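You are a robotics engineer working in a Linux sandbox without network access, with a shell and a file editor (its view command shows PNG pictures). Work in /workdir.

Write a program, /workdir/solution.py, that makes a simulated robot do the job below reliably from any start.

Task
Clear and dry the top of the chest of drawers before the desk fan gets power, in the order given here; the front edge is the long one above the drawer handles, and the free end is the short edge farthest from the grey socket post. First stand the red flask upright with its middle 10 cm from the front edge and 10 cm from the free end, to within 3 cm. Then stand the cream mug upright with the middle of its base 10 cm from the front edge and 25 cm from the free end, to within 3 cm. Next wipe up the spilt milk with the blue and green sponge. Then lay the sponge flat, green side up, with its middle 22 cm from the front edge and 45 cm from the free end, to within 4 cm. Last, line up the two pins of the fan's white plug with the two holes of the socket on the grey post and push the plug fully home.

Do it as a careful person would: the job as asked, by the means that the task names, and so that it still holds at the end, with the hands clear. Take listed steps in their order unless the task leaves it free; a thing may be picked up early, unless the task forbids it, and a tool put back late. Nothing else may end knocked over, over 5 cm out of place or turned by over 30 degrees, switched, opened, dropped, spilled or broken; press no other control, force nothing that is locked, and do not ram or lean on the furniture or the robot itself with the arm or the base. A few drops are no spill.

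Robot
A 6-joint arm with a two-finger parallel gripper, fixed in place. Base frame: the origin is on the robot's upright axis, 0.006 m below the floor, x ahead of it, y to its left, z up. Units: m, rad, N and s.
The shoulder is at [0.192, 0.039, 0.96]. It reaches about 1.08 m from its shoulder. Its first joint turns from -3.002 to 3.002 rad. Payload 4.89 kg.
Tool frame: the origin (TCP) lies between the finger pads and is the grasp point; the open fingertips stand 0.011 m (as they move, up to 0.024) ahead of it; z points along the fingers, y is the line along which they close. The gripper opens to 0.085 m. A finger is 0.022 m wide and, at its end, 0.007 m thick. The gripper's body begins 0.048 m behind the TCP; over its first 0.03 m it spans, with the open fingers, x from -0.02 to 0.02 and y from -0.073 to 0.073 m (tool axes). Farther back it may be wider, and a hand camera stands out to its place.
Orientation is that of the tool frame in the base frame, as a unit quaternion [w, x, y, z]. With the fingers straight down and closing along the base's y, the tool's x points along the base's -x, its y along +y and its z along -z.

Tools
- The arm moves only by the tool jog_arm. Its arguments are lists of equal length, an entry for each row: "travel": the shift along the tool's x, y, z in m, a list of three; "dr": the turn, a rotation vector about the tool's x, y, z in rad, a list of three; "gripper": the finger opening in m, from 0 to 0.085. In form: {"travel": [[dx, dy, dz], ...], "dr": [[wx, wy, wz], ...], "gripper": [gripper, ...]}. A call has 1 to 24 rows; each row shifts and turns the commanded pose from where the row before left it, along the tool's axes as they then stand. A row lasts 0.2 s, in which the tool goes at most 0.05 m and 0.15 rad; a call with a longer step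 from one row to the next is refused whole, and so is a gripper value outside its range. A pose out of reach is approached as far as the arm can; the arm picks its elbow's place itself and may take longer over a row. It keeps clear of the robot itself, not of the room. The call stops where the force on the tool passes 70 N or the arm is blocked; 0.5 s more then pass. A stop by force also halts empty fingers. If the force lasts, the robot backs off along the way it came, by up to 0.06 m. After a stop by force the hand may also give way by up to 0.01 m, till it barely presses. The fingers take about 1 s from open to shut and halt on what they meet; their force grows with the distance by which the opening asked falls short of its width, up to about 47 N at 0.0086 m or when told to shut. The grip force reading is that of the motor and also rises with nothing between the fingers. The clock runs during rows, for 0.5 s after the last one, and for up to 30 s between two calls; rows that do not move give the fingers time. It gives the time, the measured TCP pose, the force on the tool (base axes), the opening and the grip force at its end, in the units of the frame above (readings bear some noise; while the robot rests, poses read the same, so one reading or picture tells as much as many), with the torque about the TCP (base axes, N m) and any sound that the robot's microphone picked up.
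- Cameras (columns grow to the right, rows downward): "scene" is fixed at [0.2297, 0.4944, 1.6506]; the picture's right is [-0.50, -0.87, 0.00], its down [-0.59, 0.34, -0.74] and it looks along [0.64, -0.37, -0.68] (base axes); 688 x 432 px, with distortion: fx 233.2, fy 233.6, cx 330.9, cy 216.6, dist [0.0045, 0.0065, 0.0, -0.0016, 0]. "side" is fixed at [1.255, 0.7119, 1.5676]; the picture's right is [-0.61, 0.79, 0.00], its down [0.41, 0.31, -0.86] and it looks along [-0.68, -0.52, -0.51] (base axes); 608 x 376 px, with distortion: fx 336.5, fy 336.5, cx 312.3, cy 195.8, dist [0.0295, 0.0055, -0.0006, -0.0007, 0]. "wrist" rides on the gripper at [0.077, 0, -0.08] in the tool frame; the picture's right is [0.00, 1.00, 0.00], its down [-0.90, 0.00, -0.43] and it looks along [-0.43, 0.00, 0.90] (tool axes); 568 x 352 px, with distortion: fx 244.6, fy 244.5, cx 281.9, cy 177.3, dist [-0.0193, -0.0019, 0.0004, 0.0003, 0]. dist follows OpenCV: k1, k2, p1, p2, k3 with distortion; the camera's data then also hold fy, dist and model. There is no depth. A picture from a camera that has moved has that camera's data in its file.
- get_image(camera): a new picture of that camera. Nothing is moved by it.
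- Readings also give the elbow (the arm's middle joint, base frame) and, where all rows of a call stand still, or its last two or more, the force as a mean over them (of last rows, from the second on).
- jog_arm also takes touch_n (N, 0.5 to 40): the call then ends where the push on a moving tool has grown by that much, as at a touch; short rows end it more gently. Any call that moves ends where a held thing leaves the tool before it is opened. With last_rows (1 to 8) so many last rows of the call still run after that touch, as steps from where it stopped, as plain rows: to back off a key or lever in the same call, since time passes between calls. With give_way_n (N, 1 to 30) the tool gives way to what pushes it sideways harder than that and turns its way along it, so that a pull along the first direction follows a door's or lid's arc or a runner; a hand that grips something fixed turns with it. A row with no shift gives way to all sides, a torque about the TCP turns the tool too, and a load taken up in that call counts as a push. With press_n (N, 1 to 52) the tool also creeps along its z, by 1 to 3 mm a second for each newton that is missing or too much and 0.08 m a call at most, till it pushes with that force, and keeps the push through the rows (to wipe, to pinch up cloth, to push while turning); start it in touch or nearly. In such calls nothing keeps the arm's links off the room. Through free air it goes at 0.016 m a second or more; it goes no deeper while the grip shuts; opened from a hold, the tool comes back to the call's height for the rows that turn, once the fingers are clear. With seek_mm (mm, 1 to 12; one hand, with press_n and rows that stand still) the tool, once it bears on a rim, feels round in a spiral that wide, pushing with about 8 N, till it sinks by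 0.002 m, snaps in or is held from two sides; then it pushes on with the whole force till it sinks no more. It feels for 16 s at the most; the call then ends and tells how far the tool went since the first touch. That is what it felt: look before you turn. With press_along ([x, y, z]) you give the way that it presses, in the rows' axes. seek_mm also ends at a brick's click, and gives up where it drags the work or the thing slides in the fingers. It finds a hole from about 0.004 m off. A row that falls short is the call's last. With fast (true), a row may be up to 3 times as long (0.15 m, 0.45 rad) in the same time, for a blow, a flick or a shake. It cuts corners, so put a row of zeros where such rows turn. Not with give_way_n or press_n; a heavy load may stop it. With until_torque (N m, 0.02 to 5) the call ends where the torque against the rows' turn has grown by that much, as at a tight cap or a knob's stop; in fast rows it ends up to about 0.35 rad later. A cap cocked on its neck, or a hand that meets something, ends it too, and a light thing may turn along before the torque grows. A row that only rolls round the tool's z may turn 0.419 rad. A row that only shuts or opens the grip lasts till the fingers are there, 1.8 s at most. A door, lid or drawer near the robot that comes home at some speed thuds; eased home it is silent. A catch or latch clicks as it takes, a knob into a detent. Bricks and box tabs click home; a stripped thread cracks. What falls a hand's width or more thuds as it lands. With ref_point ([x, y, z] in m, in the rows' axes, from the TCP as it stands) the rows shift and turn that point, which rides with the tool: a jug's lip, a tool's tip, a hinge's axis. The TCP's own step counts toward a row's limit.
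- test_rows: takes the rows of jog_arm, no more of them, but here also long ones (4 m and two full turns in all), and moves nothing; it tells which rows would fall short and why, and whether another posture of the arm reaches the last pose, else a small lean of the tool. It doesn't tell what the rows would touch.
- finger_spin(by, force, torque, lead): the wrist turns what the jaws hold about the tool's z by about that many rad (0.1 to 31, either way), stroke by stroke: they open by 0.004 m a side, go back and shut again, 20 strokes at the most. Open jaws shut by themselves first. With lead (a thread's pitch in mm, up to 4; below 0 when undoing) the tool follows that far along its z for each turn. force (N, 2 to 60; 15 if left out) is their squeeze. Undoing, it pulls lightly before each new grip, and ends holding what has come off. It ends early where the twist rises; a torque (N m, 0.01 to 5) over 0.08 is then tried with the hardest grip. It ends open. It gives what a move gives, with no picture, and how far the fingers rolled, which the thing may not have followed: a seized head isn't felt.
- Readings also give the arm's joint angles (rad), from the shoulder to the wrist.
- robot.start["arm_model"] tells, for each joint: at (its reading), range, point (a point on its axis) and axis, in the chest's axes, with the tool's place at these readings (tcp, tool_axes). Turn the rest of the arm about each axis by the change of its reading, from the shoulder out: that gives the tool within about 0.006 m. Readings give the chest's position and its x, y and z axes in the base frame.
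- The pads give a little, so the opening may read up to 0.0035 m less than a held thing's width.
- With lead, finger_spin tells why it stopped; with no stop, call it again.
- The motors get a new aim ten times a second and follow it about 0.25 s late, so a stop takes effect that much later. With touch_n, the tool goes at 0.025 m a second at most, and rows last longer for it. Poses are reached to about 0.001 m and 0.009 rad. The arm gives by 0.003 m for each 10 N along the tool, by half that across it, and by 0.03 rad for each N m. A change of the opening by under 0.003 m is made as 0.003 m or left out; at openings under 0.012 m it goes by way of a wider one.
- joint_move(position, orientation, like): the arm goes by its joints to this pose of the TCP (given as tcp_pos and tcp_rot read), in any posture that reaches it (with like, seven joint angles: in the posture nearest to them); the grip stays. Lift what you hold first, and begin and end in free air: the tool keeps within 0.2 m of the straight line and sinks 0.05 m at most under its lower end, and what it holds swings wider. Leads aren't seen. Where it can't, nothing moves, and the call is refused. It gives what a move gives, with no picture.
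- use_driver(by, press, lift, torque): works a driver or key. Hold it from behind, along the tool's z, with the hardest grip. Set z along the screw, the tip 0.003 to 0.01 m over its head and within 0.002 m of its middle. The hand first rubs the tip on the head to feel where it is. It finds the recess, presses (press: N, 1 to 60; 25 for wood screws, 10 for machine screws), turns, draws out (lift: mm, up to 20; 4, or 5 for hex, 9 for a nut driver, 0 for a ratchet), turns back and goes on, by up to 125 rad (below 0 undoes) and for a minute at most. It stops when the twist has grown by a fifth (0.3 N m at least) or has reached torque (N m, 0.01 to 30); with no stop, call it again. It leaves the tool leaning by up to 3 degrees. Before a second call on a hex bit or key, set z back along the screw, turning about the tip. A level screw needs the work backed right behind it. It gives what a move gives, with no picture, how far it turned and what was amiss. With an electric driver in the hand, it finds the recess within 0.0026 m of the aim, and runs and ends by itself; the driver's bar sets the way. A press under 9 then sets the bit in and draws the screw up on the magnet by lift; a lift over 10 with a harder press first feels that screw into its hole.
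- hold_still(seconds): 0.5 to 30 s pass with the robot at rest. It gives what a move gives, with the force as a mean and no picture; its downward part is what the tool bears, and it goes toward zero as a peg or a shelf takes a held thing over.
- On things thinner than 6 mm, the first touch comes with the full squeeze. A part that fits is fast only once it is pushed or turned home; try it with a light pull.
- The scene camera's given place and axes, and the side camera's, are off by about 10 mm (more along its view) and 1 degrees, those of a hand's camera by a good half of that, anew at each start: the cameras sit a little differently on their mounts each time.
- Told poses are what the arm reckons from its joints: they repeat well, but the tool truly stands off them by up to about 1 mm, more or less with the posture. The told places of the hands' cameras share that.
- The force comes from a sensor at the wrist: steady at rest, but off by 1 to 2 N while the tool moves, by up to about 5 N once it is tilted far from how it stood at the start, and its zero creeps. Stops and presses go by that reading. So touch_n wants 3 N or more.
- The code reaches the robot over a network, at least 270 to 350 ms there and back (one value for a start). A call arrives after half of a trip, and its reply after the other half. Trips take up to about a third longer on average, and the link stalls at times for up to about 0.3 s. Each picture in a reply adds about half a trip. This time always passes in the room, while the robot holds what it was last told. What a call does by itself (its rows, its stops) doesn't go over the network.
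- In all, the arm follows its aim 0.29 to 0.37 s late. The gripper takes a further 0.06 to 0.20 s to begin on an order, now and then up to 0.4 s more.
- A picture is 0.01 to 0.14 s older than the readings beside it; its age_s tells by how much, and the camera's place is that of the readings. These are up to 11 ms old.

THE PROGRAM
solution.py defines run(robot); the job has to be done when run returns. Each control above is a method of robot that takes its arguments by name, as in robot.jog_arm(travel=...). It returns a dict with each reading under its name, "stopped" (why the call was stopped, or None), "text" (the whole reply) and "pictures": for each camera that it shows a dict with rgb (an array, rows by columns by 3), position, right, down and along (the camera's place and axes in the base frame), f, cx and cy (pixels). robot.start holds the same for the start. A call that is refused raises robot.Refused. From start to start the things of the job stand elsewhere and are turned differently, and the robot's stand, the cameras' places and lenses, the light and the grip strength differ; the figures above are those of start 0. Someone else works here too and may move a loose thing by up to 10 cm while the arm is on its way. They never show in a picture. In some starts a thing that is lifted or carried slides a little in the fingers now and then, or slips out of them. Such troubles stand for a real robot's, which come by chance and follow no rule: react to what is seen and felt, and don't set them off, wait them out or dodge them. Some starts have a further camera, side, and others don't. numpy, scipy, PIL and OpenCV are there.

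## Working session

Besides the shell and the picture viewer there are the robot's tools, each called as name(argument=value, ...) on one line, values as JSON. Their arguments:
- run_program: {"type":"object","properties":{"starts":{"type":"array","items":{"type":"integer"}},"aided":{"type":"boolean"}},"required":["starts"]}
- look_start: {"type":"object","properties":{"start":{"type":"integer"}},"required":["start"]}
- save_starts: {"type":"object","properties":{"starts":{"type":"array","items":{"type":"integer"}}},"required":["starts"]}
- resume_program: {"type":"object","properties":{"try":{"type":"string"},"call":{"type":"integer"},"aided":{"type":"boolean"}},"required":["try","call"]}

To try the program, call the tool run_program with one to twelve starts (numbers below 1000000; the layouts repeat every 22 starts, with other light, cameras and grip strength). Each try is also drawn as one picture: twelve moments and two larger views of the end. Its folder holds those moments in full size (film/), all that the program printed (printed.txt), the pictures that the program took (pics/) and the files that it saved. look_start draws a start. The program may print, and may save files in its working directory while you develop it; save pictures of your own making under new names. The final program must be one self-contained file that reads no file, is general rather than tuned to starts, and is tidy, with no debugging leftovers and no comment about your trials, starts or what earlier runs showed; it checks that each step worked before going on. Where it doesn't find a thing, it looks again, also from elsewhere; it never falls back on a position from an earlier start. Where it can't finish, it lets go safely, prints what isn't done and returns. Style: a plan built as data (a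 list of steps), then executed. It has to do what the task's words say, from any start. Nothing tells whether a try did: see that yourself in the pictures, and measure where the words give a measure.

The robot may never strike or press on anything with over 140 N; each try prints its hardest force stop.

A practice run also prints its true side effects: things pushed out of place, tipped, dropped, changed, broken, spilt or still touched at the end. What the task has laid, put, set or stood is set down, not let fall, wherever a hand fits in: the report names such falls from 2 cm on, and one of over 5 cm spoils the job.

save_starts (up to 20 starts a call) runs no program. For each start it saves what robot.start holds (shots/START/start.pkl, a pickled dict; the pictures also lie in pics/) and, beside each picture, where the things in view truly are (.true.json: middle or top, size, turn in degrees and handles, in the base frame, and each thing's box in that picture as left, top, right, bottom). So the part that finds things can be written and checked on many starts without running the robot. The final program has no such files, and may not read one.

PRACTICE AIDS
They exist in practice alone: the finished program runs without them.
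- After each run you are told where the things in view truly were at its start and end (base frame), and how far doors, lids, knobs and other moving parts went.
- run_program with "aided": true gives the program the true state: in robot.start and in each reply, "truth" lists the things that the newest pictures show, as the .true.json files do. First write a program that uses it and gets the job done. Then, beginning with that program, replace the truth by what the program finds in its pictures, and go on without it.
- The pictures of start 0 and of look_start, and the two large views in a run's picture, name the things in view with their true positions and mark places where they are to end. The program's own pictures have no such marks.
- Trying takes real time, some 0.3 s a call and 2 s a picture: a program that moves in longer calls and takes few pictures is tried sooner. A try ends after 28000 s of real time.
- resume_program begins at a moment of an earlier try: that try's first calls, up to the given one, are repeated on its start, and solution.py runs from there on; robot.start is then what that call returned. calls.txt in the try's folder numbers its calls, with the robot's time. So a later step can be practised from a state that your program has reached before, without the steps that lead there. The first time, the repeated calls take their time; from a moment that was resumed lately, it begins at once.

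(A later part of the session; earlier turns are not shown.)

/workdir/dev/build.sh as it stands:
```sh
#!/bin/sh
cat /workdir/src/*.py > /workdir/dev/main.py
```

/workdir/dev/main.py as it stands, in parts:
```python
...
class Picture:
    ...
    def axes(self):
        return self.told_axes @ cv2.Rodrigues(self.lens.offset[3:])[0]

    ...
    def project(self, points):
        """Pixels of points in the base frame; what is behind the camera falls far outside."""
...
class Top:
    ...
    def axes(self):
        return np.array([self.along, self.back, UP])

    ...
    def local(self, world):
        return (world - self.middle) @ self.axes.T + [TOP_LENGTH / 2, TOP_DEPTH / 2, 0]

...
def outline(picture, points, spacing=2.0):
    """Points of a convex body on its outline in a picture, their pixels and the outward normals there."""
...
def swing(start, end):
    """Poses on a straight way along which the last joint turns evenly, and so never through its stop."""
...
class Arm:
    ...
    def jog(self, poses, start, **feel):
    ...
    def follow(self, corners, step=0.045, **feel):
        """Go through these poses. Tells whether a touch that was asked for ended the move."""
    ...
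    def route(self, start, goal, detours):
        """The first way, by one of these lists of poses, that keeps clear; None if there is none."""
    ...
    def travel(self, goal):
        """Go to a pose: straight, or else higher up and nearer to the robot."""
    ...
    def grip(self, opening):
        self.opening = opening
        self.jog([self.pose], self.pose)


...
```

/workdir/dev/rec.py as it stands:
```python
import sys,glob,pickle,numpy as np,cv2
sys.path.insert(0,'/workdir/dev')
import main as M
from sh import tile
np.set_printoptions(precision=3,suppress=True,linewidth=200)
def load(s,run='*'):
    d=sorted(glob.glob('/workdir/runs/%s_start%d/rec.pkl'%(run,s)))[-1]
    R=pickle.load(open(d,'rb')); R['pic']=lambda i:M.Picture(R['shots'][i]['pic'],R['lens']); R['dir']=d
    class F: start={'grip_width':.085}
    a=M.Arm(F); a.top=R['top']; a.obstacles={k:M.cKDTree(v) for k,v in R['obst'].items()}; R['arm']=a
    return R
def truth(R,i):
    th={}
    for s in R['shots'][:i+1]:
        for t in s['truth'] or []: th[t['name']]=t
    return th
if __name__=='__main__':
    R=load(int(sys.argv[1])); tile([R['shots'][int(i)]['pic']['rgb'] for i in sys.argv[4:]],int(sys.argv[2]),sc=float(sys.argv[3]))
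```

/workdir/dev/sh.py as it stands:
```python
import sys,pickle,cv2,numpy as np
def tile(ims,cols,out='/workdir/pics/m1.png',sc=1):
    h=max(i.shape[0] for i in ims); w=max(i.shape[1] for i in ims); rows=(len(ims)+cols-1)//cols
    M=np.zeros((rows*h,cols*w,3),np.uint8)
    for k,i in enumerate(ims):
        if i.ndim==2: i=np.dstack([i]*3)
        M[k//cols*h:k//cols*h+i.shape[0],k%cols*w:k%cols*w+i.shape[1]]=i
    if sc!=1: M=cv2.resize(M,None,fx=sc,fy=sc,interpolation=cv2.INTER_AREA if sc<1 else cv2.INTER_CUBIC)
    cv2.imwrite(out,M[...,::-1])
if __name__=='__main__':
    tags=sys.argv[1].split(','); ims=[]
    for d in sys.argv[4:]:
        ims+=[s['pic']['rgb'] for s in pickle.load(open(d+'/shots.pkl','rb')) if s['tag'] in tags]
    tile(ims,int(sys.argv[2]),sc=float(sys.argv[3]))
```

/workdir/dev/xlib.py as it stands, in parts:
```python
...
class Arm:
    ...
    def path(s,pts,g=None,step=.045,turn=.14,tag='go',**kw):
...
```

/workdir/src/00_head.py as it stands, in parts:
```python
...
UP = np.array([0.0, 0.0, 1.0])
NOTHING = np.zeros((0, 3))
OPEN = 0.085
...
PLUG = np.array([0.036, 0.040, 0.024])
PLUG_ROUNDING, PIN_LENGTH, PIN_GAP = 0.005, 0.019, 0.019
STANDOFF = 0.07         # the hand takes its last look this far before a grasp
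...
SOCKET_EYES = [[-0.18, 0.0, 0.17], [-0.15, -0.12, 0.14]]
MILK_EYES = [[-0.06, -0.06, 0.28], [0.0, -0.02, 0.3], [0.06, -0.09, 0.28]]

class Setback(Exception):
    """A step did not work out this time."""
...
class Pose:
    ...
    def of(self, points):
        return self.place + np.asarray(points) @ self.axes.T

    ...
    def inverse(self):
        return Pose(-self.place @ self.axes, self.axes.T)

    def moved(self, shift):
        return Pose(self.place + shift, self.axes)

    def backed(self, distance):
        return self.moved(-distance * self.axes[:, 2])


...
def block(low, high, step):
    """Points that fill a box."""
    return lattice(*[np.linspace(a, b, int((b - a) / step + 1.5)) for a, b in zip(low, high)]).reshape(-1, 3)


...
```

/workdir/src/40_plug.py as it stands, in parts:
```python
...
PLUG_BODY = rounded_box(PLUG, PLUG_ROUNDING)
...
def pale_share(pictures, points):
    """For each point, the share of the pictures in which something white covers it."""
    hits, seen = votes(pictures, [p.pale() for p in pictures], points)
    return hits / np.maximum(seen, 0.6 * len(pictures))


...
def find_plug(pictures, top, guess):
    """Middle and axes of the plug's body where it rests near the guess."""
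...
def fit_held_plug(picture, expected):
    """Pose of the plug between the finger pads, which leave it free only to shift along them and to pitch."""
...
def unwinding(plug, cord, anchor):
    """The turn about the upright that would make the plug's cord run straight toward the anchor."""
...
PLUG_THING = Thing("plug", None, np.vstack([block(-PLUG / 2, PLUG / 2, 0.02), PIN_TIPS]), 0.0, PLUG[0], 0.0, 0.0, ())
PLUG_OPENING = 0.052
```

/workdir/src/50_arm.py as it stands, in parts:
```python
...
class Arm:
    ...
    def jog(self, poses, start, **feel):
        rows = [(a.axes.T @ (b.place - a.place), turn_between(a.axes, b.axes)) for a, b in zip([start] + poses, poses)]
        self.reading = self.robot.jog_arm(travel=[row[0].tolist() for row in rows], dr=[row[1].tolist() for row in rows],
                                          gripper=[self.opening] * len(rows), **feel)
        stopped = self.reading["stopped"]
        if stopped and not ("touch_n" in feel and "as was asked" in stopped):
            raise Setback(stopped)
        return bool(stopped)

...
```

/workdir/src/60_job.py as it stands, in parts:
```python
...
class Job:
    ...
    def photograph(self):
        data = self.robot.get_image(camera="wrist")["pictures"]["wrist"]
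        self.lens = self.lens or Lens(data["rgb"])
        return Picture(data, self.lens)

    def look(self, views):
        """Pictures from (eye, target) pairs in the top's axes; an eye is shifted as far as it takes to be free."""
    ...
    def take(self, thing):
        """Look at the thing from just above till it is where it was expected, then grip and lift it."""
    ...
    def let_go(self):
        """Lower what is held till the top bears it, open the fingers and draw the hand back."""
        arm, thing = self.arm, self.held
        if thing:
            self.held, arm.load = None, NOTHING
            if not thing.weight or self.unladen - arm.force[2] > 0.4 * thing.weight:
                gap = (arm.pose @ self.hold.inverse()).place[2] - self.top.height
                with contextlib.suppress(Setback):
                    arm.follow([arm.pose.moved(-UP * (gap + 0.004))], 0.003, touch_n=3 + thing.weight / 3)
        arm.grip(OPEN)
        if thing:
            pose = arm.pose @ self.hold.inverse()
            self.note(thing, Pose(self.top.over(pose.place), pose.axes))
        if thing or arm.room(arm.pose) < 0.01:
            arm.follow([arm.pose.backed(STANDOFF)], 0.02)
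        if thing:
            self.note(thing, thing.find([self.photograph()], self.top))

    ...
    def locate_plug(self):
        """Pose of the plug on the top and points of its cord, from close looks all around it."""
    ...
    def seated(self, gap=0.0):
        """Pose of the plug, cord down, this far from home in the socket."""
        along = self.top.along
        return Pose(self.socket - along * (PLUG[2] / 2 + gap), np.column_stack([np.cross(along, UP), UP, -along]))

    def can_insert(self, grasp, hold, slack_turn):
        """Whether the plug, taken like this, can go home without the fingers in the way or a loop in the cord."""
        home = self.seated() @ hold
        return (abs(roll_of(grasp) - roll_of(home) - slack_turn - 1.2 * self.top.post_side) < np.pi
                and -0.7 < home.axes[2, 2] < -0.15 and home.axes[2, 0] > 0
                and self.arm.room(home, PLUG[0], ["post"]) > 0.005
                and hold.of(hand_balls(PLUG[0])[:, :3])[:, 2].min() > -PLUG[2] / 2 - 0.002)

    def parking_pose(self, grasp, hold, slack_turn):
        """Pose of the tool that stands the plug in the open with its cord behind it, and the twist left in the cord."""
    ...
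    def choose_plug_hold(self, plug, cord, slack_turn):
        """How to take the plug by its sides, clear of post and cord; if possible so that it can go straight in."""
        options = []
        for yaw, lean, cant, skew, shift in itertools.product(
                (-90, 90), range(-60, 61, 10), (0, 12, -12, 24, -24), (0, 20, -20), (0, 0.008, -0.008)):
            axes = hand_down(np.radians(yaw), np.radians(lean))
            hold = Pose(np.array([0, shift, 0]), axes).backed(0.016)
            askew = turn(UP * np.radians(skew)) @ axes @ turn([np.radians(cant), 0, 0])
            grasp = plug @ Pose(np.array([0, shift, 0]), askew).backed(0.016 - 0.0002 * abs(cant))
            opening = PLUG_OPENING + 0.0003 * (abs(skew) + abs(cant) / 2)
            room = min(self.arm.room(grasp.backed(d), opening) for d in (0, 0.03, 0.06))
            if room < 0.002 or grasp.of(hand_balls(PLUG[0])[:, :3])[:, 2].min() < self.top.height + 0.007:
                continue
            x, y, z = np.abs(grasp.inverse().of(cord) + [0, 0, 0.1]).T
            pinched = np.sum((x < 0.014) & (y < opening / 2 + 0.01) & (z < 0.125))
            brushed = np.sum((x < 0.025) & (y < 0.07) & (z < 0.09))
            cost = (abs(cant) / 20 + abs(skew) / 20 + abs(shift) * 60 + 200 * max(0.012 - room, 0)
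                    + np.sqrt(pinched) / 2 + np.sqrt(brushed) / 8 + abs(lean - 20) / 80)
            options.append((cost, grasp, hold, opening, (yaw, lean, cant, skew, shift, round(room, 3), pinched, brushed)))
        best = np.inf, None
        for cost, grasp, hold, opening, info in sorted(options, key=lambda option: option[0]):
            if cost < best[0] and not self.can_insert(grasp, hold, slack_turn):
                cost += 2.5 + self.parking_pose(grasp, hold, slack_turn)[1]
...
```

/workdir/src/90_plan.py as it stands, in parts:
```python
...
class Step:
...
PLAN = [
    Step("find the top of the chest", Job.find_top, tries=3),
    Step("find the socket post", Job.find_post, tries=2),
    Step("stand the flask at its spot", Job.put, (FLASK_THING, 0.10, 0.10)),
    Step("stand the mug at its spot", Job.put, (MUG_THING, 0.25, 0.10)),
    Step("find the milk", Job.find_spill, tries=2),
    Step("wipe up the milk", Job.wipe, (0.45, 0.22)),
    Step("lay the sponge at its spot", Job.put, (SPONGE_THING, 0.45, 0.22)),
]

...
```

```bash
cd /workdir && python3 - <<'E'
p='src/40_plug.py'; s=open(p).read()
s=s.replace("PLUG_OPENING = 0.052","PLUG_OPENING = 0.046")
open(p,'w').write(s)
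p='src/00_head.py'; s=open(p).read()
s=s.replace("MILK_EYES =","PLUG_EYES = [[-0.07, 0.05, 0.21], [-0.16, -0.02, 0.17], [-0.07, -0.14, 0.16], [0.0, -0.03, 0.21], [0.08, -0.11, 0.19]]\nMILK_EYES =")
open(p,'w').write(s)
p='src/60_job.py'; s=open(p).read()
s=s.replace("(y < opening / 2 + 0.01) & (z < 0.125)","(y < opening / 2 + 0.005) & (z < 0.123)").replace("(x < 0.014)","(x < 0.012)")
s=s.replace("for d in (0, 0.03, 0.06))\n            if room < 0.002","for d in (0, 0.03, STANDOFF))\n            if room < 0.002")
s=s.rstrip('\n')+'''

    def measure_hold(self):
        """See how the plug sits between the fingers."""
        plug = fit_held_plug(self.photograph(), self.arm.pose @ self.hold.inverse())
        LOG(fit_held_plug.debug[0], fit_held_plug.debug[1])
        if not plug or abs(self.arm.width - PLUG[0]) > 0.004:
            raise Setback("the plug does not sit properly between the fingers")
        self.hold = plug.inverse() @ self.arm.pose
        self.arm.load = self.hold.inverse().of(PLUG_THING.shape)

    def take_plug(self):
        """Grip and lift the plug. Gives the turn that would leave its cord slack."""
        arm = self.arm
        plug, cord = self.locate_plug()
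        clutter = arm.obstacles["clutter"]
        slack_turn = unwinding(plug, cord, clutter.data[clutter.query(plug.place)[1]])
        grasp, hold, opening = self.choose_plug_hold(plug, cord, slack_turn)
        LOG('hold', np.degrees(slack_turn).round(), self.debug, np.round(find_plug.debug, 2))
        arm.obstacles["cord"] = cKDTree(np.vstack([cord, plug.of(PLUG_THING.shape)]))
        arm.grip(opening)
        arm.travel(grasp.backed(STANDOFF))
        del arm.obstacles["cord"]
        if pale_share([self.photograph()], plug.of(PLUG_BODY * 0.8)).mean() < 0.9:
            raise Setback("the plug has moved")
        arm.follow([grasp.backed(0.04)], 0.01)
        if arm.follow([grasp], touch_n=6):
            raise Setback("the fingers met something on their way to the plug")
        self.photograph()
        arm.grip(0.0)
        self.held, self.hold = PLUG_THING, hold
        arm.follow([arm.pose.backed(0.01).moved(UP * 0.008)], 0.006)
        self.measure_hold()
        return slack_turn

    def bring_plug(self, goal):
        """Take the plug to a pose of the tool, low over the top and without far detours that would stretch the cord."""
        arm, start = self.arm, self.arm.pose
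        straight = swing(start, goal)
        shifts = sorted(block([-0.12, -0.03, -0.03], [0.03, 0.06, 0.06], 0.03) @ self.top.axes, key=np.linalg.norm)
        turns = straight[len(straight) // 2].axes, start.axes, goal.axes
        detours = [[Pose((start.place + goal.place) / 2 + shift, axes)] for shift in shifts for axes in turns]
        detours += [[start.moved(shift), goal.moved(shift)] for shift in shifts if shift[2] >= 0]
        poses = arm.route(start, goal, [[]] + detours)
        if not poses:
            raise Setback("there is no free way for the plug")
        for first in range(0, len(poses), 4):
            arm.follow(poses[first:first + 4], 0.02)
            self.photograph()

    def park_plug(self, slack_turn):
        """Stand the plug on its pins where it is easy to take."""
        arm = self.arm
        pose = self.parking_pose(arm.pose, self.hold, slack_turn)[0]
        if not pose:
            raise Setback("there is no room to stand the plug")
        self.bring_plug(pose.moved(UP * 0.015))
        self.measure_hold()
        arm.follow([pose.moved(-UP * 0.001)], 0.003, touch_n=3)
        self.plug_near = (arm.pose @ self.hold.inverse()).place
        self.held, arm.load = None, NOTHING
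        arm.grip(PLUG_OPENING + 0.01)
        arm.follow([arm.pose.backed(STANDOFF + 0.03)], 0.015)
        arm.grip(OPEN)

    def plug_in(self):
        arm, along = self.arm, self.top.along
        for _ in range(3):
            slack_turn = self.take_plug()
            if self.can_insert(arm.pose, self.hold, slack_turn):
                break
            self.park_plug(slack_turn)
        else:
            raise Setback("the plug can't be taken so that it fits the socket")
        self.bring_plug(self.seated(PIN_LENGTH + 0.025) @ self.hold)
        self.measure_hold()
        arm.follow([self.seated(PIN_LENGTH + 0.006) @ self.hold], 0.01)
        self.measure_hold()
        arm.follow([self.seated(PIN_LENGTH + 0.004) @ self.hold], 0.01)
        LOG('home', self.top.local((self.seated() @ self.hold).place))
        arm.follow([self.seated(PIN_LENGTH - 0.008) @ self.hold], 0.002, touch_n=4)
        self.photograph()
        way = (along @ arm.pose.axes).tolist()
        arm.jog([arm.pose] * 10, arm.pose, press_n=45, press_along=way, seek_mm=4)
        self.photograph()
        arm.jog([arm.pose] * 10, arm.pose, press_n=52, press_along=way)
        self.photograph()
        self.held, arm.load = None, NOTHING
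        arm.grip(0.06)
        arm.follow([arm.pose.backed(STANDOFF)], 0.015)
        arm.grip(OPEN)
        self.photograph()
        target = self.top.local(self.socket)
        self.look([(target + eye, target) for eye in [[-0.04, -0.14, 0.12], [-0.02, -0.02, 0.22]]])


'''
open(p,'w').write(s)
p='src/90_plan.py'; s=open(p).read()
s=s.replace("0.45, 0.22)),\n]","0.45, 0.22)),\n    Step(\"plug in the fan\", Job.plug_in, tries=1),\n]")
open(p,'w').write(s)
E
dev/build.sh; cat > solution.py <<'E'
import sys; sys.path.insert(0,'/workdir/dev')
import harness
M=harness.M
M.PLAN[:]=[s for s in M.PLAN if 'milk' not in s.aim and 'sponge' not in s.aim]
def run(robot): harness.run(robot)
E
cp solution.py dev/wrapper_plug.py; grep -n "Step(" src/90_plan.py
```

```text
12:    Step("find the top of the chest", Job.find_top, tries=3),
13:    Step("find the socket post", Job.find_post, tries=2),
14:    Step("stand the flask at its spot", Job.put, (FLASK_THING, 0.10, 0.10)),
15:    Step("stand the mug at its spot", Job.put, (MUG_THING, 0.25, 0.10)),
16:    Step("find the milk", Job.find_spill, tries=2),
17:    Step("wipe up the milk", Job.wipe, (0.45, 0.22)),
18:    Step("lay the sponge at its spot", Job.put, (SPONGE_THING, 0.45, 0.22)),
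19:    Step("plug in the fan", Job.plug_in, tries=1),
```

run_program(starts=[11], aided=true)

```text
start 11: the program ran to its end; ended at 285 s after 132 calls; force stops 0; side effects: sponge was laid on the spill, not wiped over it; picture: runs/014_start11/film.png
truly, at the start (base frame, m): vacuum flask middle [0.485, 0.169, 1.037], turned 95.0 degrees; chest top top [0.643, -0.086, 0.91], turned -93.0 degrees; mug middle [0.44, -0.244, 0.958], turned 177.0 degrees; sponge middle [0.751, -0.07, 0.927]; desk fan plug middle [0.439, -0.358, 0.932], turned 13.0 degrees; socket middle [0.459, -0.541, 1.04], turned 177.0 degrees
truly, at the end (base frame, m): vacuum flask middle [0.521, 0.259, 1.037], turned 95.0 degrees; chest top top [0.643, -0.086, 0.91], turned -93.0 degrees; mug middle [0.497, 0.102, 0.958], turned -155.0 degrees; sponge middle [0.751, -0.07, 0.927]; desk fan plug middle [0.46, -0.528, 1.04], turned 177.0 degrees; socket middle [0.459, -0.541, 1.04], turned 177.0 degrees; desk fan cord middle [0.535, -0.453, 0.933]; desk fan middle [0.704, -0.354, 1.11], turned 107.0 degrees; desk fan vanes middle [0.744, -0.341, 1.175], turned to -0.0 degrees (shut 0.0, open 180.0)
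truly, parts that move: desk fan vanes turns from 0 (shut) to 180 (open) degrees: -0 at the start, -0 to -0 on the way, -0 at the end; spray bottle trigger turns from 0 (shut) to 20 (open) degrees: -0 at the start, -0 to -0 on the way, -0 at the end; desk fan speed dial turns from 0 (shut) to 120 (open) degrees: 0 at the start, 0 to 0 on the way, 0 at the end; top chest drawer slides from 0 (shut) to 381 (open) mm: -0 at the start, -0 to -0 on the way, -0 at the end; second chest drawer slides from 0 (shut) to 381 (open) mm: 0 at the start, 0 to 0 on the way, 0 at the end
Setback in trying to plug in the fan: stopped in row 10: it sank and bears again, or is held from two sides; the commanded pose is now the measured one
ception, another exception occurred:

Traceback (most recent call last):
  File "/workdir/dev/harness.py", line 49, in run
    try: (hook or M.run)(P)
         ~~~~~~~~~~~~~~~^^^
  File "/workdir/dev/main.py", line 1360, in run
    if not attempt(job, step):
           ~~~~~~~^^^^^^^^^^^
  File "/workdir/dev/main.py", line 1353, in attempt
    job.let_go()
    ~~~~~~~~~~^^
  File "/workdir/dev/main.py", line 1095, in let_go
    self.note(thing, thing.find([self.photograph()], self.top))
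                     ~~~~~~~~~~^^^^^^^^^^^^^^^^^^^^^^^^^^^^^^^
TypeError: 'NoneType' object is not callable
```

```bash
cd /workdir && wc -l src/*; dev/lg 11 "> find_plug" 60 230 | grep -v "PIC" | sed 's/plug_in.//'; grep "plug_in" runs/014_start11/log.txt | grep PIC | awk '{print $2,$4}' | sed 's/plug_in.//' | tr '\n' ';'
```

```text
  129 src/00_head.py
  133 src/10_picture.py
  138 src/20_top.py
  183 src/30_things.py
  160 src/40_plug.py
  154 src/50_arm.py
  424 src/60_job.py
   42 src/90_plan.py
 1363 total
 > find_plug at [0.7209 0.0472 0.0304] xyaw 106 nose -0.4 roll -0.4 zup 1.00
 > find_cord (1133, array([0.7429, 0.0484, 0.002 ]), array([0.8399, 0.18 , 0.0495]))
hold 72.0 (np.float64(0.0), (-90, 20, 0, 0, 0, np.float64(0.041), np.int64(0), np.int64(0)), np.True_, np.float64(0.0)) [0.94 1.2 ]
99 take_plug/grip t230 [0.7483 0.0146 0.146 ] F [0.6 0.1 0.7] g 0.0464 0 q6 -1.81 
100 take_plug/travel t235 [0.6917 0.0391 0.1115] F [ 0.3 0.3 -0.9] g 0.0464 0 q6 0.39 
102 take_plug t237 [0.7017 0.0415 0.0831] F [ 0.7 -0.2 -0.5] g 0.0464 0 q6 0.38 
103 take_plug t240 [0.7154 0.0466 0.0457] F [ 0.1 -0.6 0.2] g 0.0464 0 q6 0.37 {'touch_n': 6} 
105 take_plug/grip t242 [0.7154 0.0466 0.0458] F [ 0.5 -0.3 0.6] g 0.0358 52 q6 0.37 
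106 take_plug t244 [0.7121 0.0457 0.0626] F [ 0.1 0.5 -1.5] g 0.0358 52 q6 0.37 
 > fit_held_plug at [0.7185 0.0477 0.0462] xyaw 106 nose -0.3 roll 0.1 zup 1.00
[ 0.3 -1.02 -1.45 0.37 -0.36 -0.25 0.72] [ 0.32 -1.04 -1.46 0.27 -0.69 -0.14 0.72]
108 bring_plug t247 [0.728 0.0495 0.0735] F [-0.9 0.3 -0.9] g 0.0358 52 q6 -0.10 
110 bring_plug t249 [0.7447 0.0549 0.0841] F [-0.8 -0.5 -1.7] g 0.0358 52 q6 -0.57 
112 bring_plug t252 [0.7586 0.0599 0.0959] F [-0.4 0.3 -2.3] g 0.0358 51 q6 -1.03 
114 bring_plug t254 [0.7759 0.0645 0.1058] F [-0.1 -1.1 -2.9] g 0.0358 52 q6 -1.50 
116 bring_plug t257 [0.7915 0.0681 0.117 ] F [ 0. -0.2 -1.8] g 0.0365 52 q6 -1.98 
118 bring_plug t259 [0.8073 0.0734 0.1271] F [ 0.1 -0.9 -2.4] g 0.0365 51 q6 -2.44 
120 bring_plug t262 [0.8192 0.0772 0.1366] F [ 0.8 -1. -2.4] g 0.0365 52 q6 -2.79 
 > fit_held_plug at [0.8358 0.0768 0.1296] xyaw -90 nose 89.2 roll -0.7 zup 0.01
[ 0.16 -0.27 -0.27 -0.17 -0.07 -0.61 0.69] [ 0.14 -0.3 -0.29 -0.25 0.57 -0.59 0.68]
123 t264 [0.8383 0.0768 0.137 ] F [ 0.6 -0.7 -2.2] g 0.0365 52 q6 -2.83 
 > fit_held_plug at [0.8552 0.0767 0.1301] xyaw -90 nose 89.9 roll 0.0 zup -0.00
[-0.23 -0.05 -0.21 0.09 -0.01 0.02 0.68] [-0.25 -0.06 -0.21 0.08 0.11 -0.05 0.68]
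125 t266 [0.8397 0.0766 0.136 ] F [ 0.8 -1.1 -2.2] g 0.0365 52 q6 -2.83 
home [0.8627 0.0767 0.1364]
126 t268 [0.8481 0.077 0.136 ] F [ 0.4 -0.9 -2.1] g 0.0365 52 q6 -2.83 {'touch_n': 4} ["stopped in row 7: TOUCH; the commanded pose now lies on the row's line, as far along as the tool got"]
128 t279 [0.8653 0.0764 0.1355] F [1.3 2.5 1.3] g 0.0358 52 q6 -2.83 {'press_n': 45, 'seek_mm': 4} ['the tool went since the first touch: [-0.0009, -0.0131, -0.0003]', 'heard: snap', 'stopped in row 10: it sank and bears a
!! Setback in trying to plug in the fan: stopped in row 10: it sank and bears again, or is held from two sides; the commanded pose is now the measured one
129 let_go t280 [0.8653 0.0765 0.1355] F [-1.7 2.5 -0.2] g 0.0358 52 q6 -2.83 {'touch_n': 3.0} ["stopped in row 1: TOUCH; the commanded pose now lies on the row's line, as far along as the tool got"]
130 let_go/grip t282 [0.8661 0.0769 0.1353] F [ 0.4 -0.8 -1.5] g 0.0851 0 q6 -2.83 
131 let_go t284 [0.8016 0.0765 0.16 ] F [-0.2 -1.6 -1.9] g 0.0851 0 q6 -2.77 
!! Traceback (most recent call last):
 File "/workdir/dev/main.py", line 1348, in attempt
 step.action(job, *step.arguments)
 ~~~~~~~~~~~^^^^^^^^^^^^^^^^^^^^^^
 File "/workdir/dev/main.py", line 1309, in plug_in
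 arm.jog([arm.pose] * 10, arm.pose, press_n=45, press_along=way, seek_mm=4)
 ~~~~~~~^^^^^^^^^^^^^^^^^^^^^^^^^^^^^^^^^^^^^^^^^^^^^^^^^^^^^^^^^^^^^^^^^^^
 File "/workdir/dev/main.py", line 849, in jog
 raise Setback(stopped)
main.Setback: stopped in row 10: it sank and bears again, or is held from two sides; the commanded pose is now the measured one

During handling of the above exception, another exception occurred:

Traceback (most recent call last):
 File "/workdir/dev/harness.py", line 49, in run
take_plug/locate_plug/look 24;take_plug/locate_plug/look 25;take_plug/locate_plug/look 26;take_plug/locate_plug/look 27;take_plug/locate_plug/look 28;take_plug/locate_plug/look 29;take_plug/locate_plug/look 30;take_plug/locate_plug/look 31;take_plug/locate_plug/look 32;take_plug/locate_plug/look 33;take_plug/locate_plug/look 34;take_plug/locate_plug/look 35;take_plug/locate_plug/look 36;take_plug 37;take_plug 38;take_plug/measure_hold 39;bring_plug 40;bring_plug 41;bring_plug 42;bring_plug 43;bring_plug 44;bring_plug 45;bring_plug 46;measure_hold 47;measure_hold 48;49;
```

```bash
cd /workdir/dev && cat > held.py <<'E'
from rec import *
ims=[]
for s in map(int,sys.argv[1:]):
  R=load(s); top=R['top']
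  for c in R['calls']:
    if c[0]=='fit_held_plug':
        p=R['pic'](c[1]); im=cv2.resize(p.rgb.clip(0,255).astype(np.uint8)[110:330,172:392],None,fx=1.5,fy=1.5,interpolation=cv2.INTER_CUBIC)
        P=c[2] or c[3][0]; t=[x for x in R['shots'][c[1]]['truth'] or [] if x['name']=='desk fan plug']
        for q in np.vstack([M.outline(p,P.of(M.PLUG_BODY),6)[1],p.project(P.of(M.PIN_TIPS))]): cv2.circle(im,tuple((((q+.5)-[172,110])*1.5-.5).round().astype(int).tolist()),1,(0,255,0) if c[2] else (255,0,0),-1)
        cv2.putText(im,'%d #%d'%(s,c[1]),(2,14),0,.5,(255,255,0),1); ims.append(im)
        if t: print(s,c[1],'err',((P.of([0,0,-.0095])-t[0]['centre'])@P.axes*1000).round(1),'tilt',t[0]['tilt'],np.degrees(np.arccos(P.axes[2,2])).round(1))
tile(ims,min(5,len(ims)))
E
python3 held.py 11
```

```text
11 39 err [-0.2 -1.5 -1. ] tilt 1 0.3
11 47 err [ 0.7 -2.1 -1.6] tilt 89 89.6
11 48 err [ 0.6 -1.6 -1.9] tilt 90 90.1
```

View /workdir/pics/m1.png

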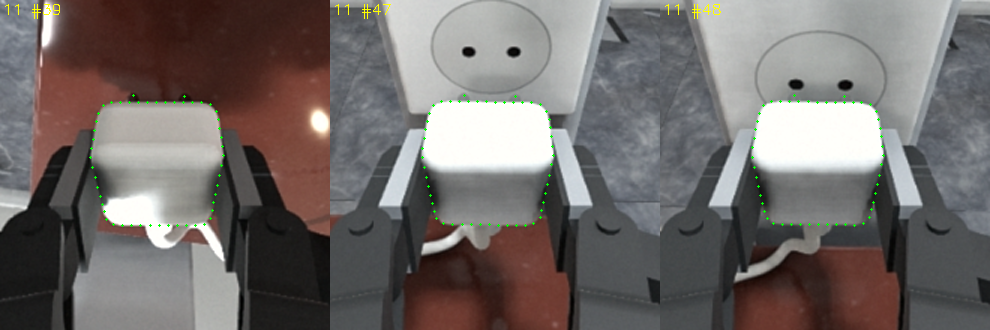

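```bash
cd /workdir && python3 - <<'E'
p='src/50_arm.py'; s=open(p).read()
s=s.replace('''        if stopped and not ("touch_n" in feel and "as was asked" in stopped):''','''        if stopped and "as was asked" not in stopped and "seek_mm" not in feel:''')
open(p,'w').write(s)
p='src/60_job.py'; s=open(p).read()
s=s.replace('''        arm, thing = self.arm, self.held
        if thing:
''','''        arm, thing = self.arm, self.held
        if thing is PLUG_THING:
            self.photograph()
            return
        if thing:
''')
s=s.replace("LOG('hold', np.degrees(slack_turn).round(), self.debug,","LOG('hold', np.degrees(slack_turn).round(), self.debug[0], *self.debug[1], *self.debug[2:],")
open(p,'w').write(s)
E
dev/build.sh
```

```text
(no output)
```

run_program(starts=[1,2,3,10,12,14], aided=true)

```text
start 1: the program ran to its end; ended at 261 s after 117 calls; force stops 0; side effects: fan plug was not pressed home; sponge was laid on the spill, not wiped over it; picture: runs/015_start1/film.png
truly, at the start (base frame, m): vacuum flask middle [0.628, 0.11, 1.04], turned -61.0 degrees; chest top top [0.619, -0.129, 0.914], turned -95.0 degrees; mug middle [0.607, -0.178, 0.961], turned 175.0 degrees; sponge middle [0.629, -0.02, 0.93]; desk fan plug middle [0.423, -0.431, 0.934], turned -178.0 degrees; socket middle [0.419, -0.577, 1.044], turned 175.0 degrees; desk fan vanes middle [0.71, -0.388, 1.179], turned to -0.0 degrees (shut 0.0, open 180.0)
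truly, at the end (base frame, m): vacuum flask middle [0.508, 0.223, 1.04], turned -61.0 degrees; chest top top [0.619, -0.129, 0.914], turned -95.0 degrees; mug middle [0.48, 0.064, 0.961], turned -154.0 degrees; sponge middle [0.629, -0.02, 0.93]; desk fan plug middle [0.422, -0.371, 0.934], turned 135.0 degrees; socket middle [0.419, -0.577, 1.044], turned 175.0 degrees; desk fan cord middle [0.452, -0.373, 0.926]; desk fan middle [0.67, -0.399, 1.113], turned 105.0 degrees; desk fan speed dial middle [0.738, -0.38, 0.961], turned to 0.0 degrees (shut 0.0, open 120.0); desk fan vanes middle [0.71, -0.388, 1.179], turned to -0.0 degrees (shut 0.0, open 180.0); top chest drawer middle [0.544, -0.123, 0.776], slid to -0.0 (shut 0.0, open 0.381)
truly, parts that move: desk fan vanes turns from 0 (shut) to 180 (open) degrees: -0 at the start, -0 to -0 on the way, -0 at the end; spray bottle trigger turns from 0 (shut) to 20 (open) degrees: -0 at the start, -0 to -0 on the way, -0 at the end; desk fan speed dial turns from 0 (shut) to 120 (open) degrees: 0 at the start, 0 to 0 on the way, 0 at the end; top chest drawer slides from 0 (shut) to 381 (open) mm: -0 at the start, -0 to -0 on the way, -0 at the end; second chest drawer slides from 0 (shut) to 381 (open) mm: 0 at the start, 0 to 0 on the way, 0 at the end
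Setback in trying to plug in the fan: the plug has moved
Not done: plug in the fan

start 2: the program ran to its end; ended at 213 s after 92 calls; force stops 0; side effects: fan plug is still touched; sponge was laid on the spill, not wiped over it; picture: runs/015_start2/film.png
truly, at the start (base frame, m): vacuum flask middle [0.583, 0.057, 1.052], turned 69.0 degrees; chest top top [0.706, 0.016, 0.925], turned -84.0 degrees; mug middle [0.55, -0.166, 0.973], turned -174.0 degrees; sponge middle [0.89, 0.032, 0.941]; desk fan plug middle [0.595, -0.349, 0.947], turned -179.0 degrees; socket middle [0.595, -0.462, 1.055], turned -174.0 degrees; desk fan cord middle [0.636, -0.297, 0.969]; flask cup middle [0.583, 0.057, 1.157], turned 69.0 degrees
truly, at the end (base frame, m): vacuum flask middle [0.534, 0.341, 1.052], turned 99.0 degrees; chest top top [0.706, 0.016, 0.925], turned -84.0 degrees; mug middle [0.533, 0.181, 0.973], turned -144.0 degrees; sponge middle [0.89, 0.032, 0.941]; desk fan plug middle [0.588, -0.352, 0.963], turned 169.0 degrees; socket middle [0.595, -0.462, 1.055], turned -174.0 degrees; desk fan cord middle [0.639, -0.301, 0.979]; desk fan middle [0.807, -0.239, 1.125], turned 116.0 degrees; desk fan speed dial middle [0.87, -0.208, 0.972], turned to 0.0 degrees (shut 0.0, open 120.0); desk fan vanes middle [0.845, -0.221, 1.19], turned to -0.0 degrees (shut 0.0, open 180.0); top chest drawer middle [0.632, 0.008, 0.788], slid to -0.0 (shut 0.0, open 0.381)
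truly, parts that move: desk fan vanes turns from 0 (shut) to 180 (open) degrees: -0 at the start, -0 to -0 on the way, -0 at the end; spray bottle trigger turns from 0 (shut) to 20 (open) degrees: -0 at the start, -0 to -0 on the way, -0 at the end; desk fan speed dial turns from 0 (shut) to 120 (open) degrees: 0 at the start, 0 to 0 on the way, 0 at the end; top chest drawer slides from 0 (shut) to 381 (open) mm: -0 at the start, -0 to -0 on the way, -0 at the end; second chest drawer slides from 0 (shut) to 381 (open) mm: 0 at the start, 0 to 0 on the way, 0 at the end
Setback in trying to plug in the fan: the plug does not sit properly between the fingers
Not done: plug in the fan

start 3: the program ran to its end; ended at 259 s after 116 calls; force stops 0; side effects: sponge was laid on the spill, not wiped over it; picture: runs/015_start3/film.png
truly, at the start (base frame, m): vacuum flask middle [0.525, 0.126, 1.051], turned -129.0 degrees; chest top top [0.685, -0.065, 0.925], turned -96.0 degrees; mug middle [0.508, -0.243, 0.972], turned 174.0 degrees; sponge middle [0.743, -0.077, 0.941]; desk fan plug middle [0.482, -0.383, 0.943], turned -152.0 degrees; socket middle [0.476, -0.509, 1.055], turned 174.0 degrees; flask cup middle [0.525, 0.126, 1.157], turned -129.0 degrees
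truly, at the end (base frame, m): vacuum flask middle [0.583, 0.289, 1.051], turned -98.0 degrees; chest top top [0.685, -0.065, 0.925], turned -96.0 degrees; mug middle [0.549, 0.132, 0.972], turned -153.0 degrees; sponge middle [0.743, -0.077, 0.941]; desk fan plug middle [0.477, -0.495, 1.055], turned 174.0 degrees; socket middle [0.476, -0.509, 1.055], turned 174.0 degrees; desk fan cord middle [0.536, -0.398, 0.984]; desk fan middle [0.731, -0.336, 1.124], turned 104.0 degrees; desk fan vanes middle [0.771, -0.326, 1.19], turned to -0.0 degrees (shut 0.0, open 180.0); desk fan speed dial middle [0.799, -0.319, 0.972], turned to 0.0 degrees (shut 0.0, open 120.0)
truly, parts that move: desk fan vanes turns from 0 (shut) to 180 (open) degrees: -0 at the start, -0 to -0 on the way, -0 at the end; spray bottle trigger turns from 0 (shut) to 20 (open) degrees: -0 at the start, -0 to -0 on the way, -0 at the end; desk fan speed dial turns from 0 (shut) to 120 (open) degrees: 0 at the start, 0 to 0 on the way, 0 at the end; top chest drawer slides from 0 (shut) to 381 (open) mm: -0 at the start, -0 to -0 on the way, -0 at the end; second chest drawer slides from 0 (shut) to 381 (open) mm: 0 at the start, 0 to 0 on the way, 0 at the end
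All done.

start 10: the program ran to its end; ended at 307 s after 152 calls; force stops 0; side effects: sponge was laid on the spill, not wiped over it; picture: runs/015_start10/film.png
truly, at the start (base frame, m): vacuum flask middle [0.271, 0.493, 1.053], turned 167.0 degrees; chest top top [0.512, 0.444, 0.927], turned -47.0 degrees; mug middle [0.49, 0.186, 0.974], turned -137.0 degrees; sponge middle [0.482, 0.482, 0.943]; desk fan plug middle [0.689, 0.036, 0.948], turned 151.0 degrees; socket middle [0.713, -0.004, 1.057], turned -137.0 degrees
truly, at the end (base frame, m): vacuum flask middle [0.178, 0.595, 1.053], turned 167.0 degrees; mug middle [0.276, 0.47, 0.974], turned -112.0 degrees; sponge middle [0.482, 0.482, 0.943]; desk fan plug middle [0.704, 0.006, 1.057], turned -137.0 degrees; socket middle [0.713, -0.004, 1.057], turned -137.0 degrees; desk fan cord middle [0.682, 0.11, 0.969]; desk fan middle [0.748, 0.302, 1.126], turned 153.0 degrees; desk fan vanes middle [0.766, 0.339, 1.192], turned to -0.0 degrees (shut 0.0, open 180.0); desk fan speed dial middle [0.779, 0.364, 0.974], turned to 0.0 degrees (shut 0.0, open 120.0)
truly, parts that move: desk fan vanes turns from 0 (shut) to 180 (open) degrees: -0 at the start, -0 to -0 on the way, -0 at the end; spray bottle trigger turns from 0 (shut) to 20 (open) degrees: -0 at the start, -0 to -0 on the way, -0 at the end; desk fan speed dial turns from 0 (shut) to 120 (open) degrees: 0 at the start, 0 to 0 on the way, 0 at the end; top chest drawer slides from 0 (shut) to 381 (open) mm: -0 at the start, -0 to -0 on the way, -0 at the end; second chest drawer slides from 0 (shut) to 381 (open) mm: 0 at the start, 0 to 0 on the way, 0 at the end
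All done.

start 12: the program ran to its end; ended at 204 s after 88 calls; force stops 0; side effects: fan plug is still touched; sponge was laid on the spill, not wiped over it; picture: runs/015_start12/film.png
truly, at the start (base frame, m): vacuum flask middle [0.576, 0.046, 1.039], turned -82.0 degrees; chest top top [0.639, -0.081, 0.912], turned -91.0 degrees; mug middle [0.612, -0.08, 0.96], turned 179.0 degrees; sponge middle [0.759, -0.009, 0.929]; desk fan plug middle [0.438, -0.312, 0.934], turned -157.0 degrees; socket middle [0.468, -0.54, 1.042], turned 179.0 degrees; flask cup middle [0.577, 0.046, 1.144], turned -82.0 degrees; desk fan cord middle [0.47, -0.324, 0.941]; desk fan vanes middle [0.746, -0.333, 1.177], turned to -0.0 degrees (shut 0.0, open 180.0); desk fan middle [0.707, -0.347, 1.112], turned 109.0 degrees
truly, at the end (base frame, m): vacuum flask middle [0.51, 0.262, 1.039], turned -52.0 degrees; chest top top [0.639, -0.081, 0.912], turned -91.0 degrees; mug middle [0.488, 0.104, 0.96], turned -151.0 degrees; sponge middle [0.759, -0.009, 0.929]; desk fan plug middle [0.439, -0.312, 0.948], turned -156.0 degrees; socket middle [0.468, -0.54, 1.042], turned 179.0 degrees; desk fan cord middle [0.469, -0.321, 0.941]; desk fan middle [0.707, -0.347, 1.112], turned 109.0 degrees; top chest drawer middle [0.565, -0.079, 0.775], slid to -0.0 (shut 0.0, open 0.381); desk fan speed dial middle [0.773, -0.324, 0.96], turned to 0.0 degrees (shut 0.0, open 120.0); desk fan vanes middle [0.746, -0.333, 1.177], turned to -0.0 degrees (shut 0.0, open 180.0)
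truly, parts that move: desk fan vanes turns from 0 (shut) to 180 (open) degrees: -0 at the start, -0 to -0 on the way, -0 at the end; spray bottle trigger turns from 0 (shut) to 20 (open) degrees: -0 at the start, -0 to -0 on the way, -0 at the end; desk fan speed dial turns from 0 (shut) to 120 (open) degrees: 0 at the start, 0 to 0 on the way, 0 at the end; top chest drawer slides from 0 (shut) to 381 (open) mm: -0 at the start, -0 to -0 on the way, -0 at the end; second chest drawer slides from 0 (shut) to 381 (open) mm: 0 at the start, 0 to 0 on the way, 0 at the end
Setback in trying to plug in the fan: the plug does not sit properly between the fingers
Not done: plug in the fan

start 14: the program ran to its end; ended at 205 s after 87 calls; force stops 0; side effects: sponge was laid on the spill, not wiped over it; picture: runs/015_start14/film.png
truly, at the start (base frame, m): vacuum flask middle [0.493, -0.025, 1.038], turned -116.0 degrees; chest top top [0.686, -0.087, 0.912], turned -90.0 degrees; mug middle [0.499, -0.275, 0.959], turned 180.0 degrees; sponge middle [0.667, 0.044, 0.928]; desk fan plug middle [0.501, -0.491, 0.933], turned 158.0 degrees; socket middle [0.523, -0.549, 1.042], turned 180.0 degrees; flask cup middle [0.493, -0.025, 1.144], turned -116.0 degrees; desk fan vanes middle [0.798, -0.337, 1.177], turned to -0.0 degrees (shut 0.0, open 180.0); desk fan cord middle [0.58, -0.414, 0.953]
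truly, at the end (base frame, m): vacuum flask middle [0.549, 0.256, 1.038], turned -86.0 degrees; chest top top [0.686, -0.087, 0.912], turned -90.0 degrees; mug middle [0.535, 0.094, 0.959], turned -146.0 degrees; sponge middle [0.667, 0.044, 0.928]; desk fan plug middle [0.501, -0.491, 0.933], turned 158.0 degrees; socket middle [0.523, -0.549, 1.042], turned 180.0 degrees; desk fan cord middle [0.58, -0.414, 0.953]; desk fan middle [0.759, -0.352, 1.111], turned 110.0 degrees; desk fan speed dial middle [0.825, -0.328, 0.959], turned to 0.0 degrees (shut 0.0, open 120.0); desk fan vanes middle [0.798, -0.337, 1.177], turned to -0.0 degrees (shut 0.0, open 180.0)
truly, parts that move: desk fan vanes turns from 0 (shut) to 180 (open) degrees: -0 at the start, -0 to -0 on the way, -0 at the end; spray bottle trigger turns from 0 (shut) to 20 (open) degrees: -0 at the start, -0 to -0 on the way, -0 at the end; desk fan speed dial turns from 0 (shut) to 120 (open) degrees: 0 at the start, 0 to 0 on the way, 0 at the end; top chest drawer slides from 0 (shut) to 381 (open) mm: -0 at the start, -0 to -0 on the way, -0 at the end; second chest drawer slides from 0 (shut) to 381 (open) mm: 0 at the start, 0 to 0 on the way, 0 at the end
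Setback in trying to plug in the fan: the plug has moved
Not done: plug in the fan
```

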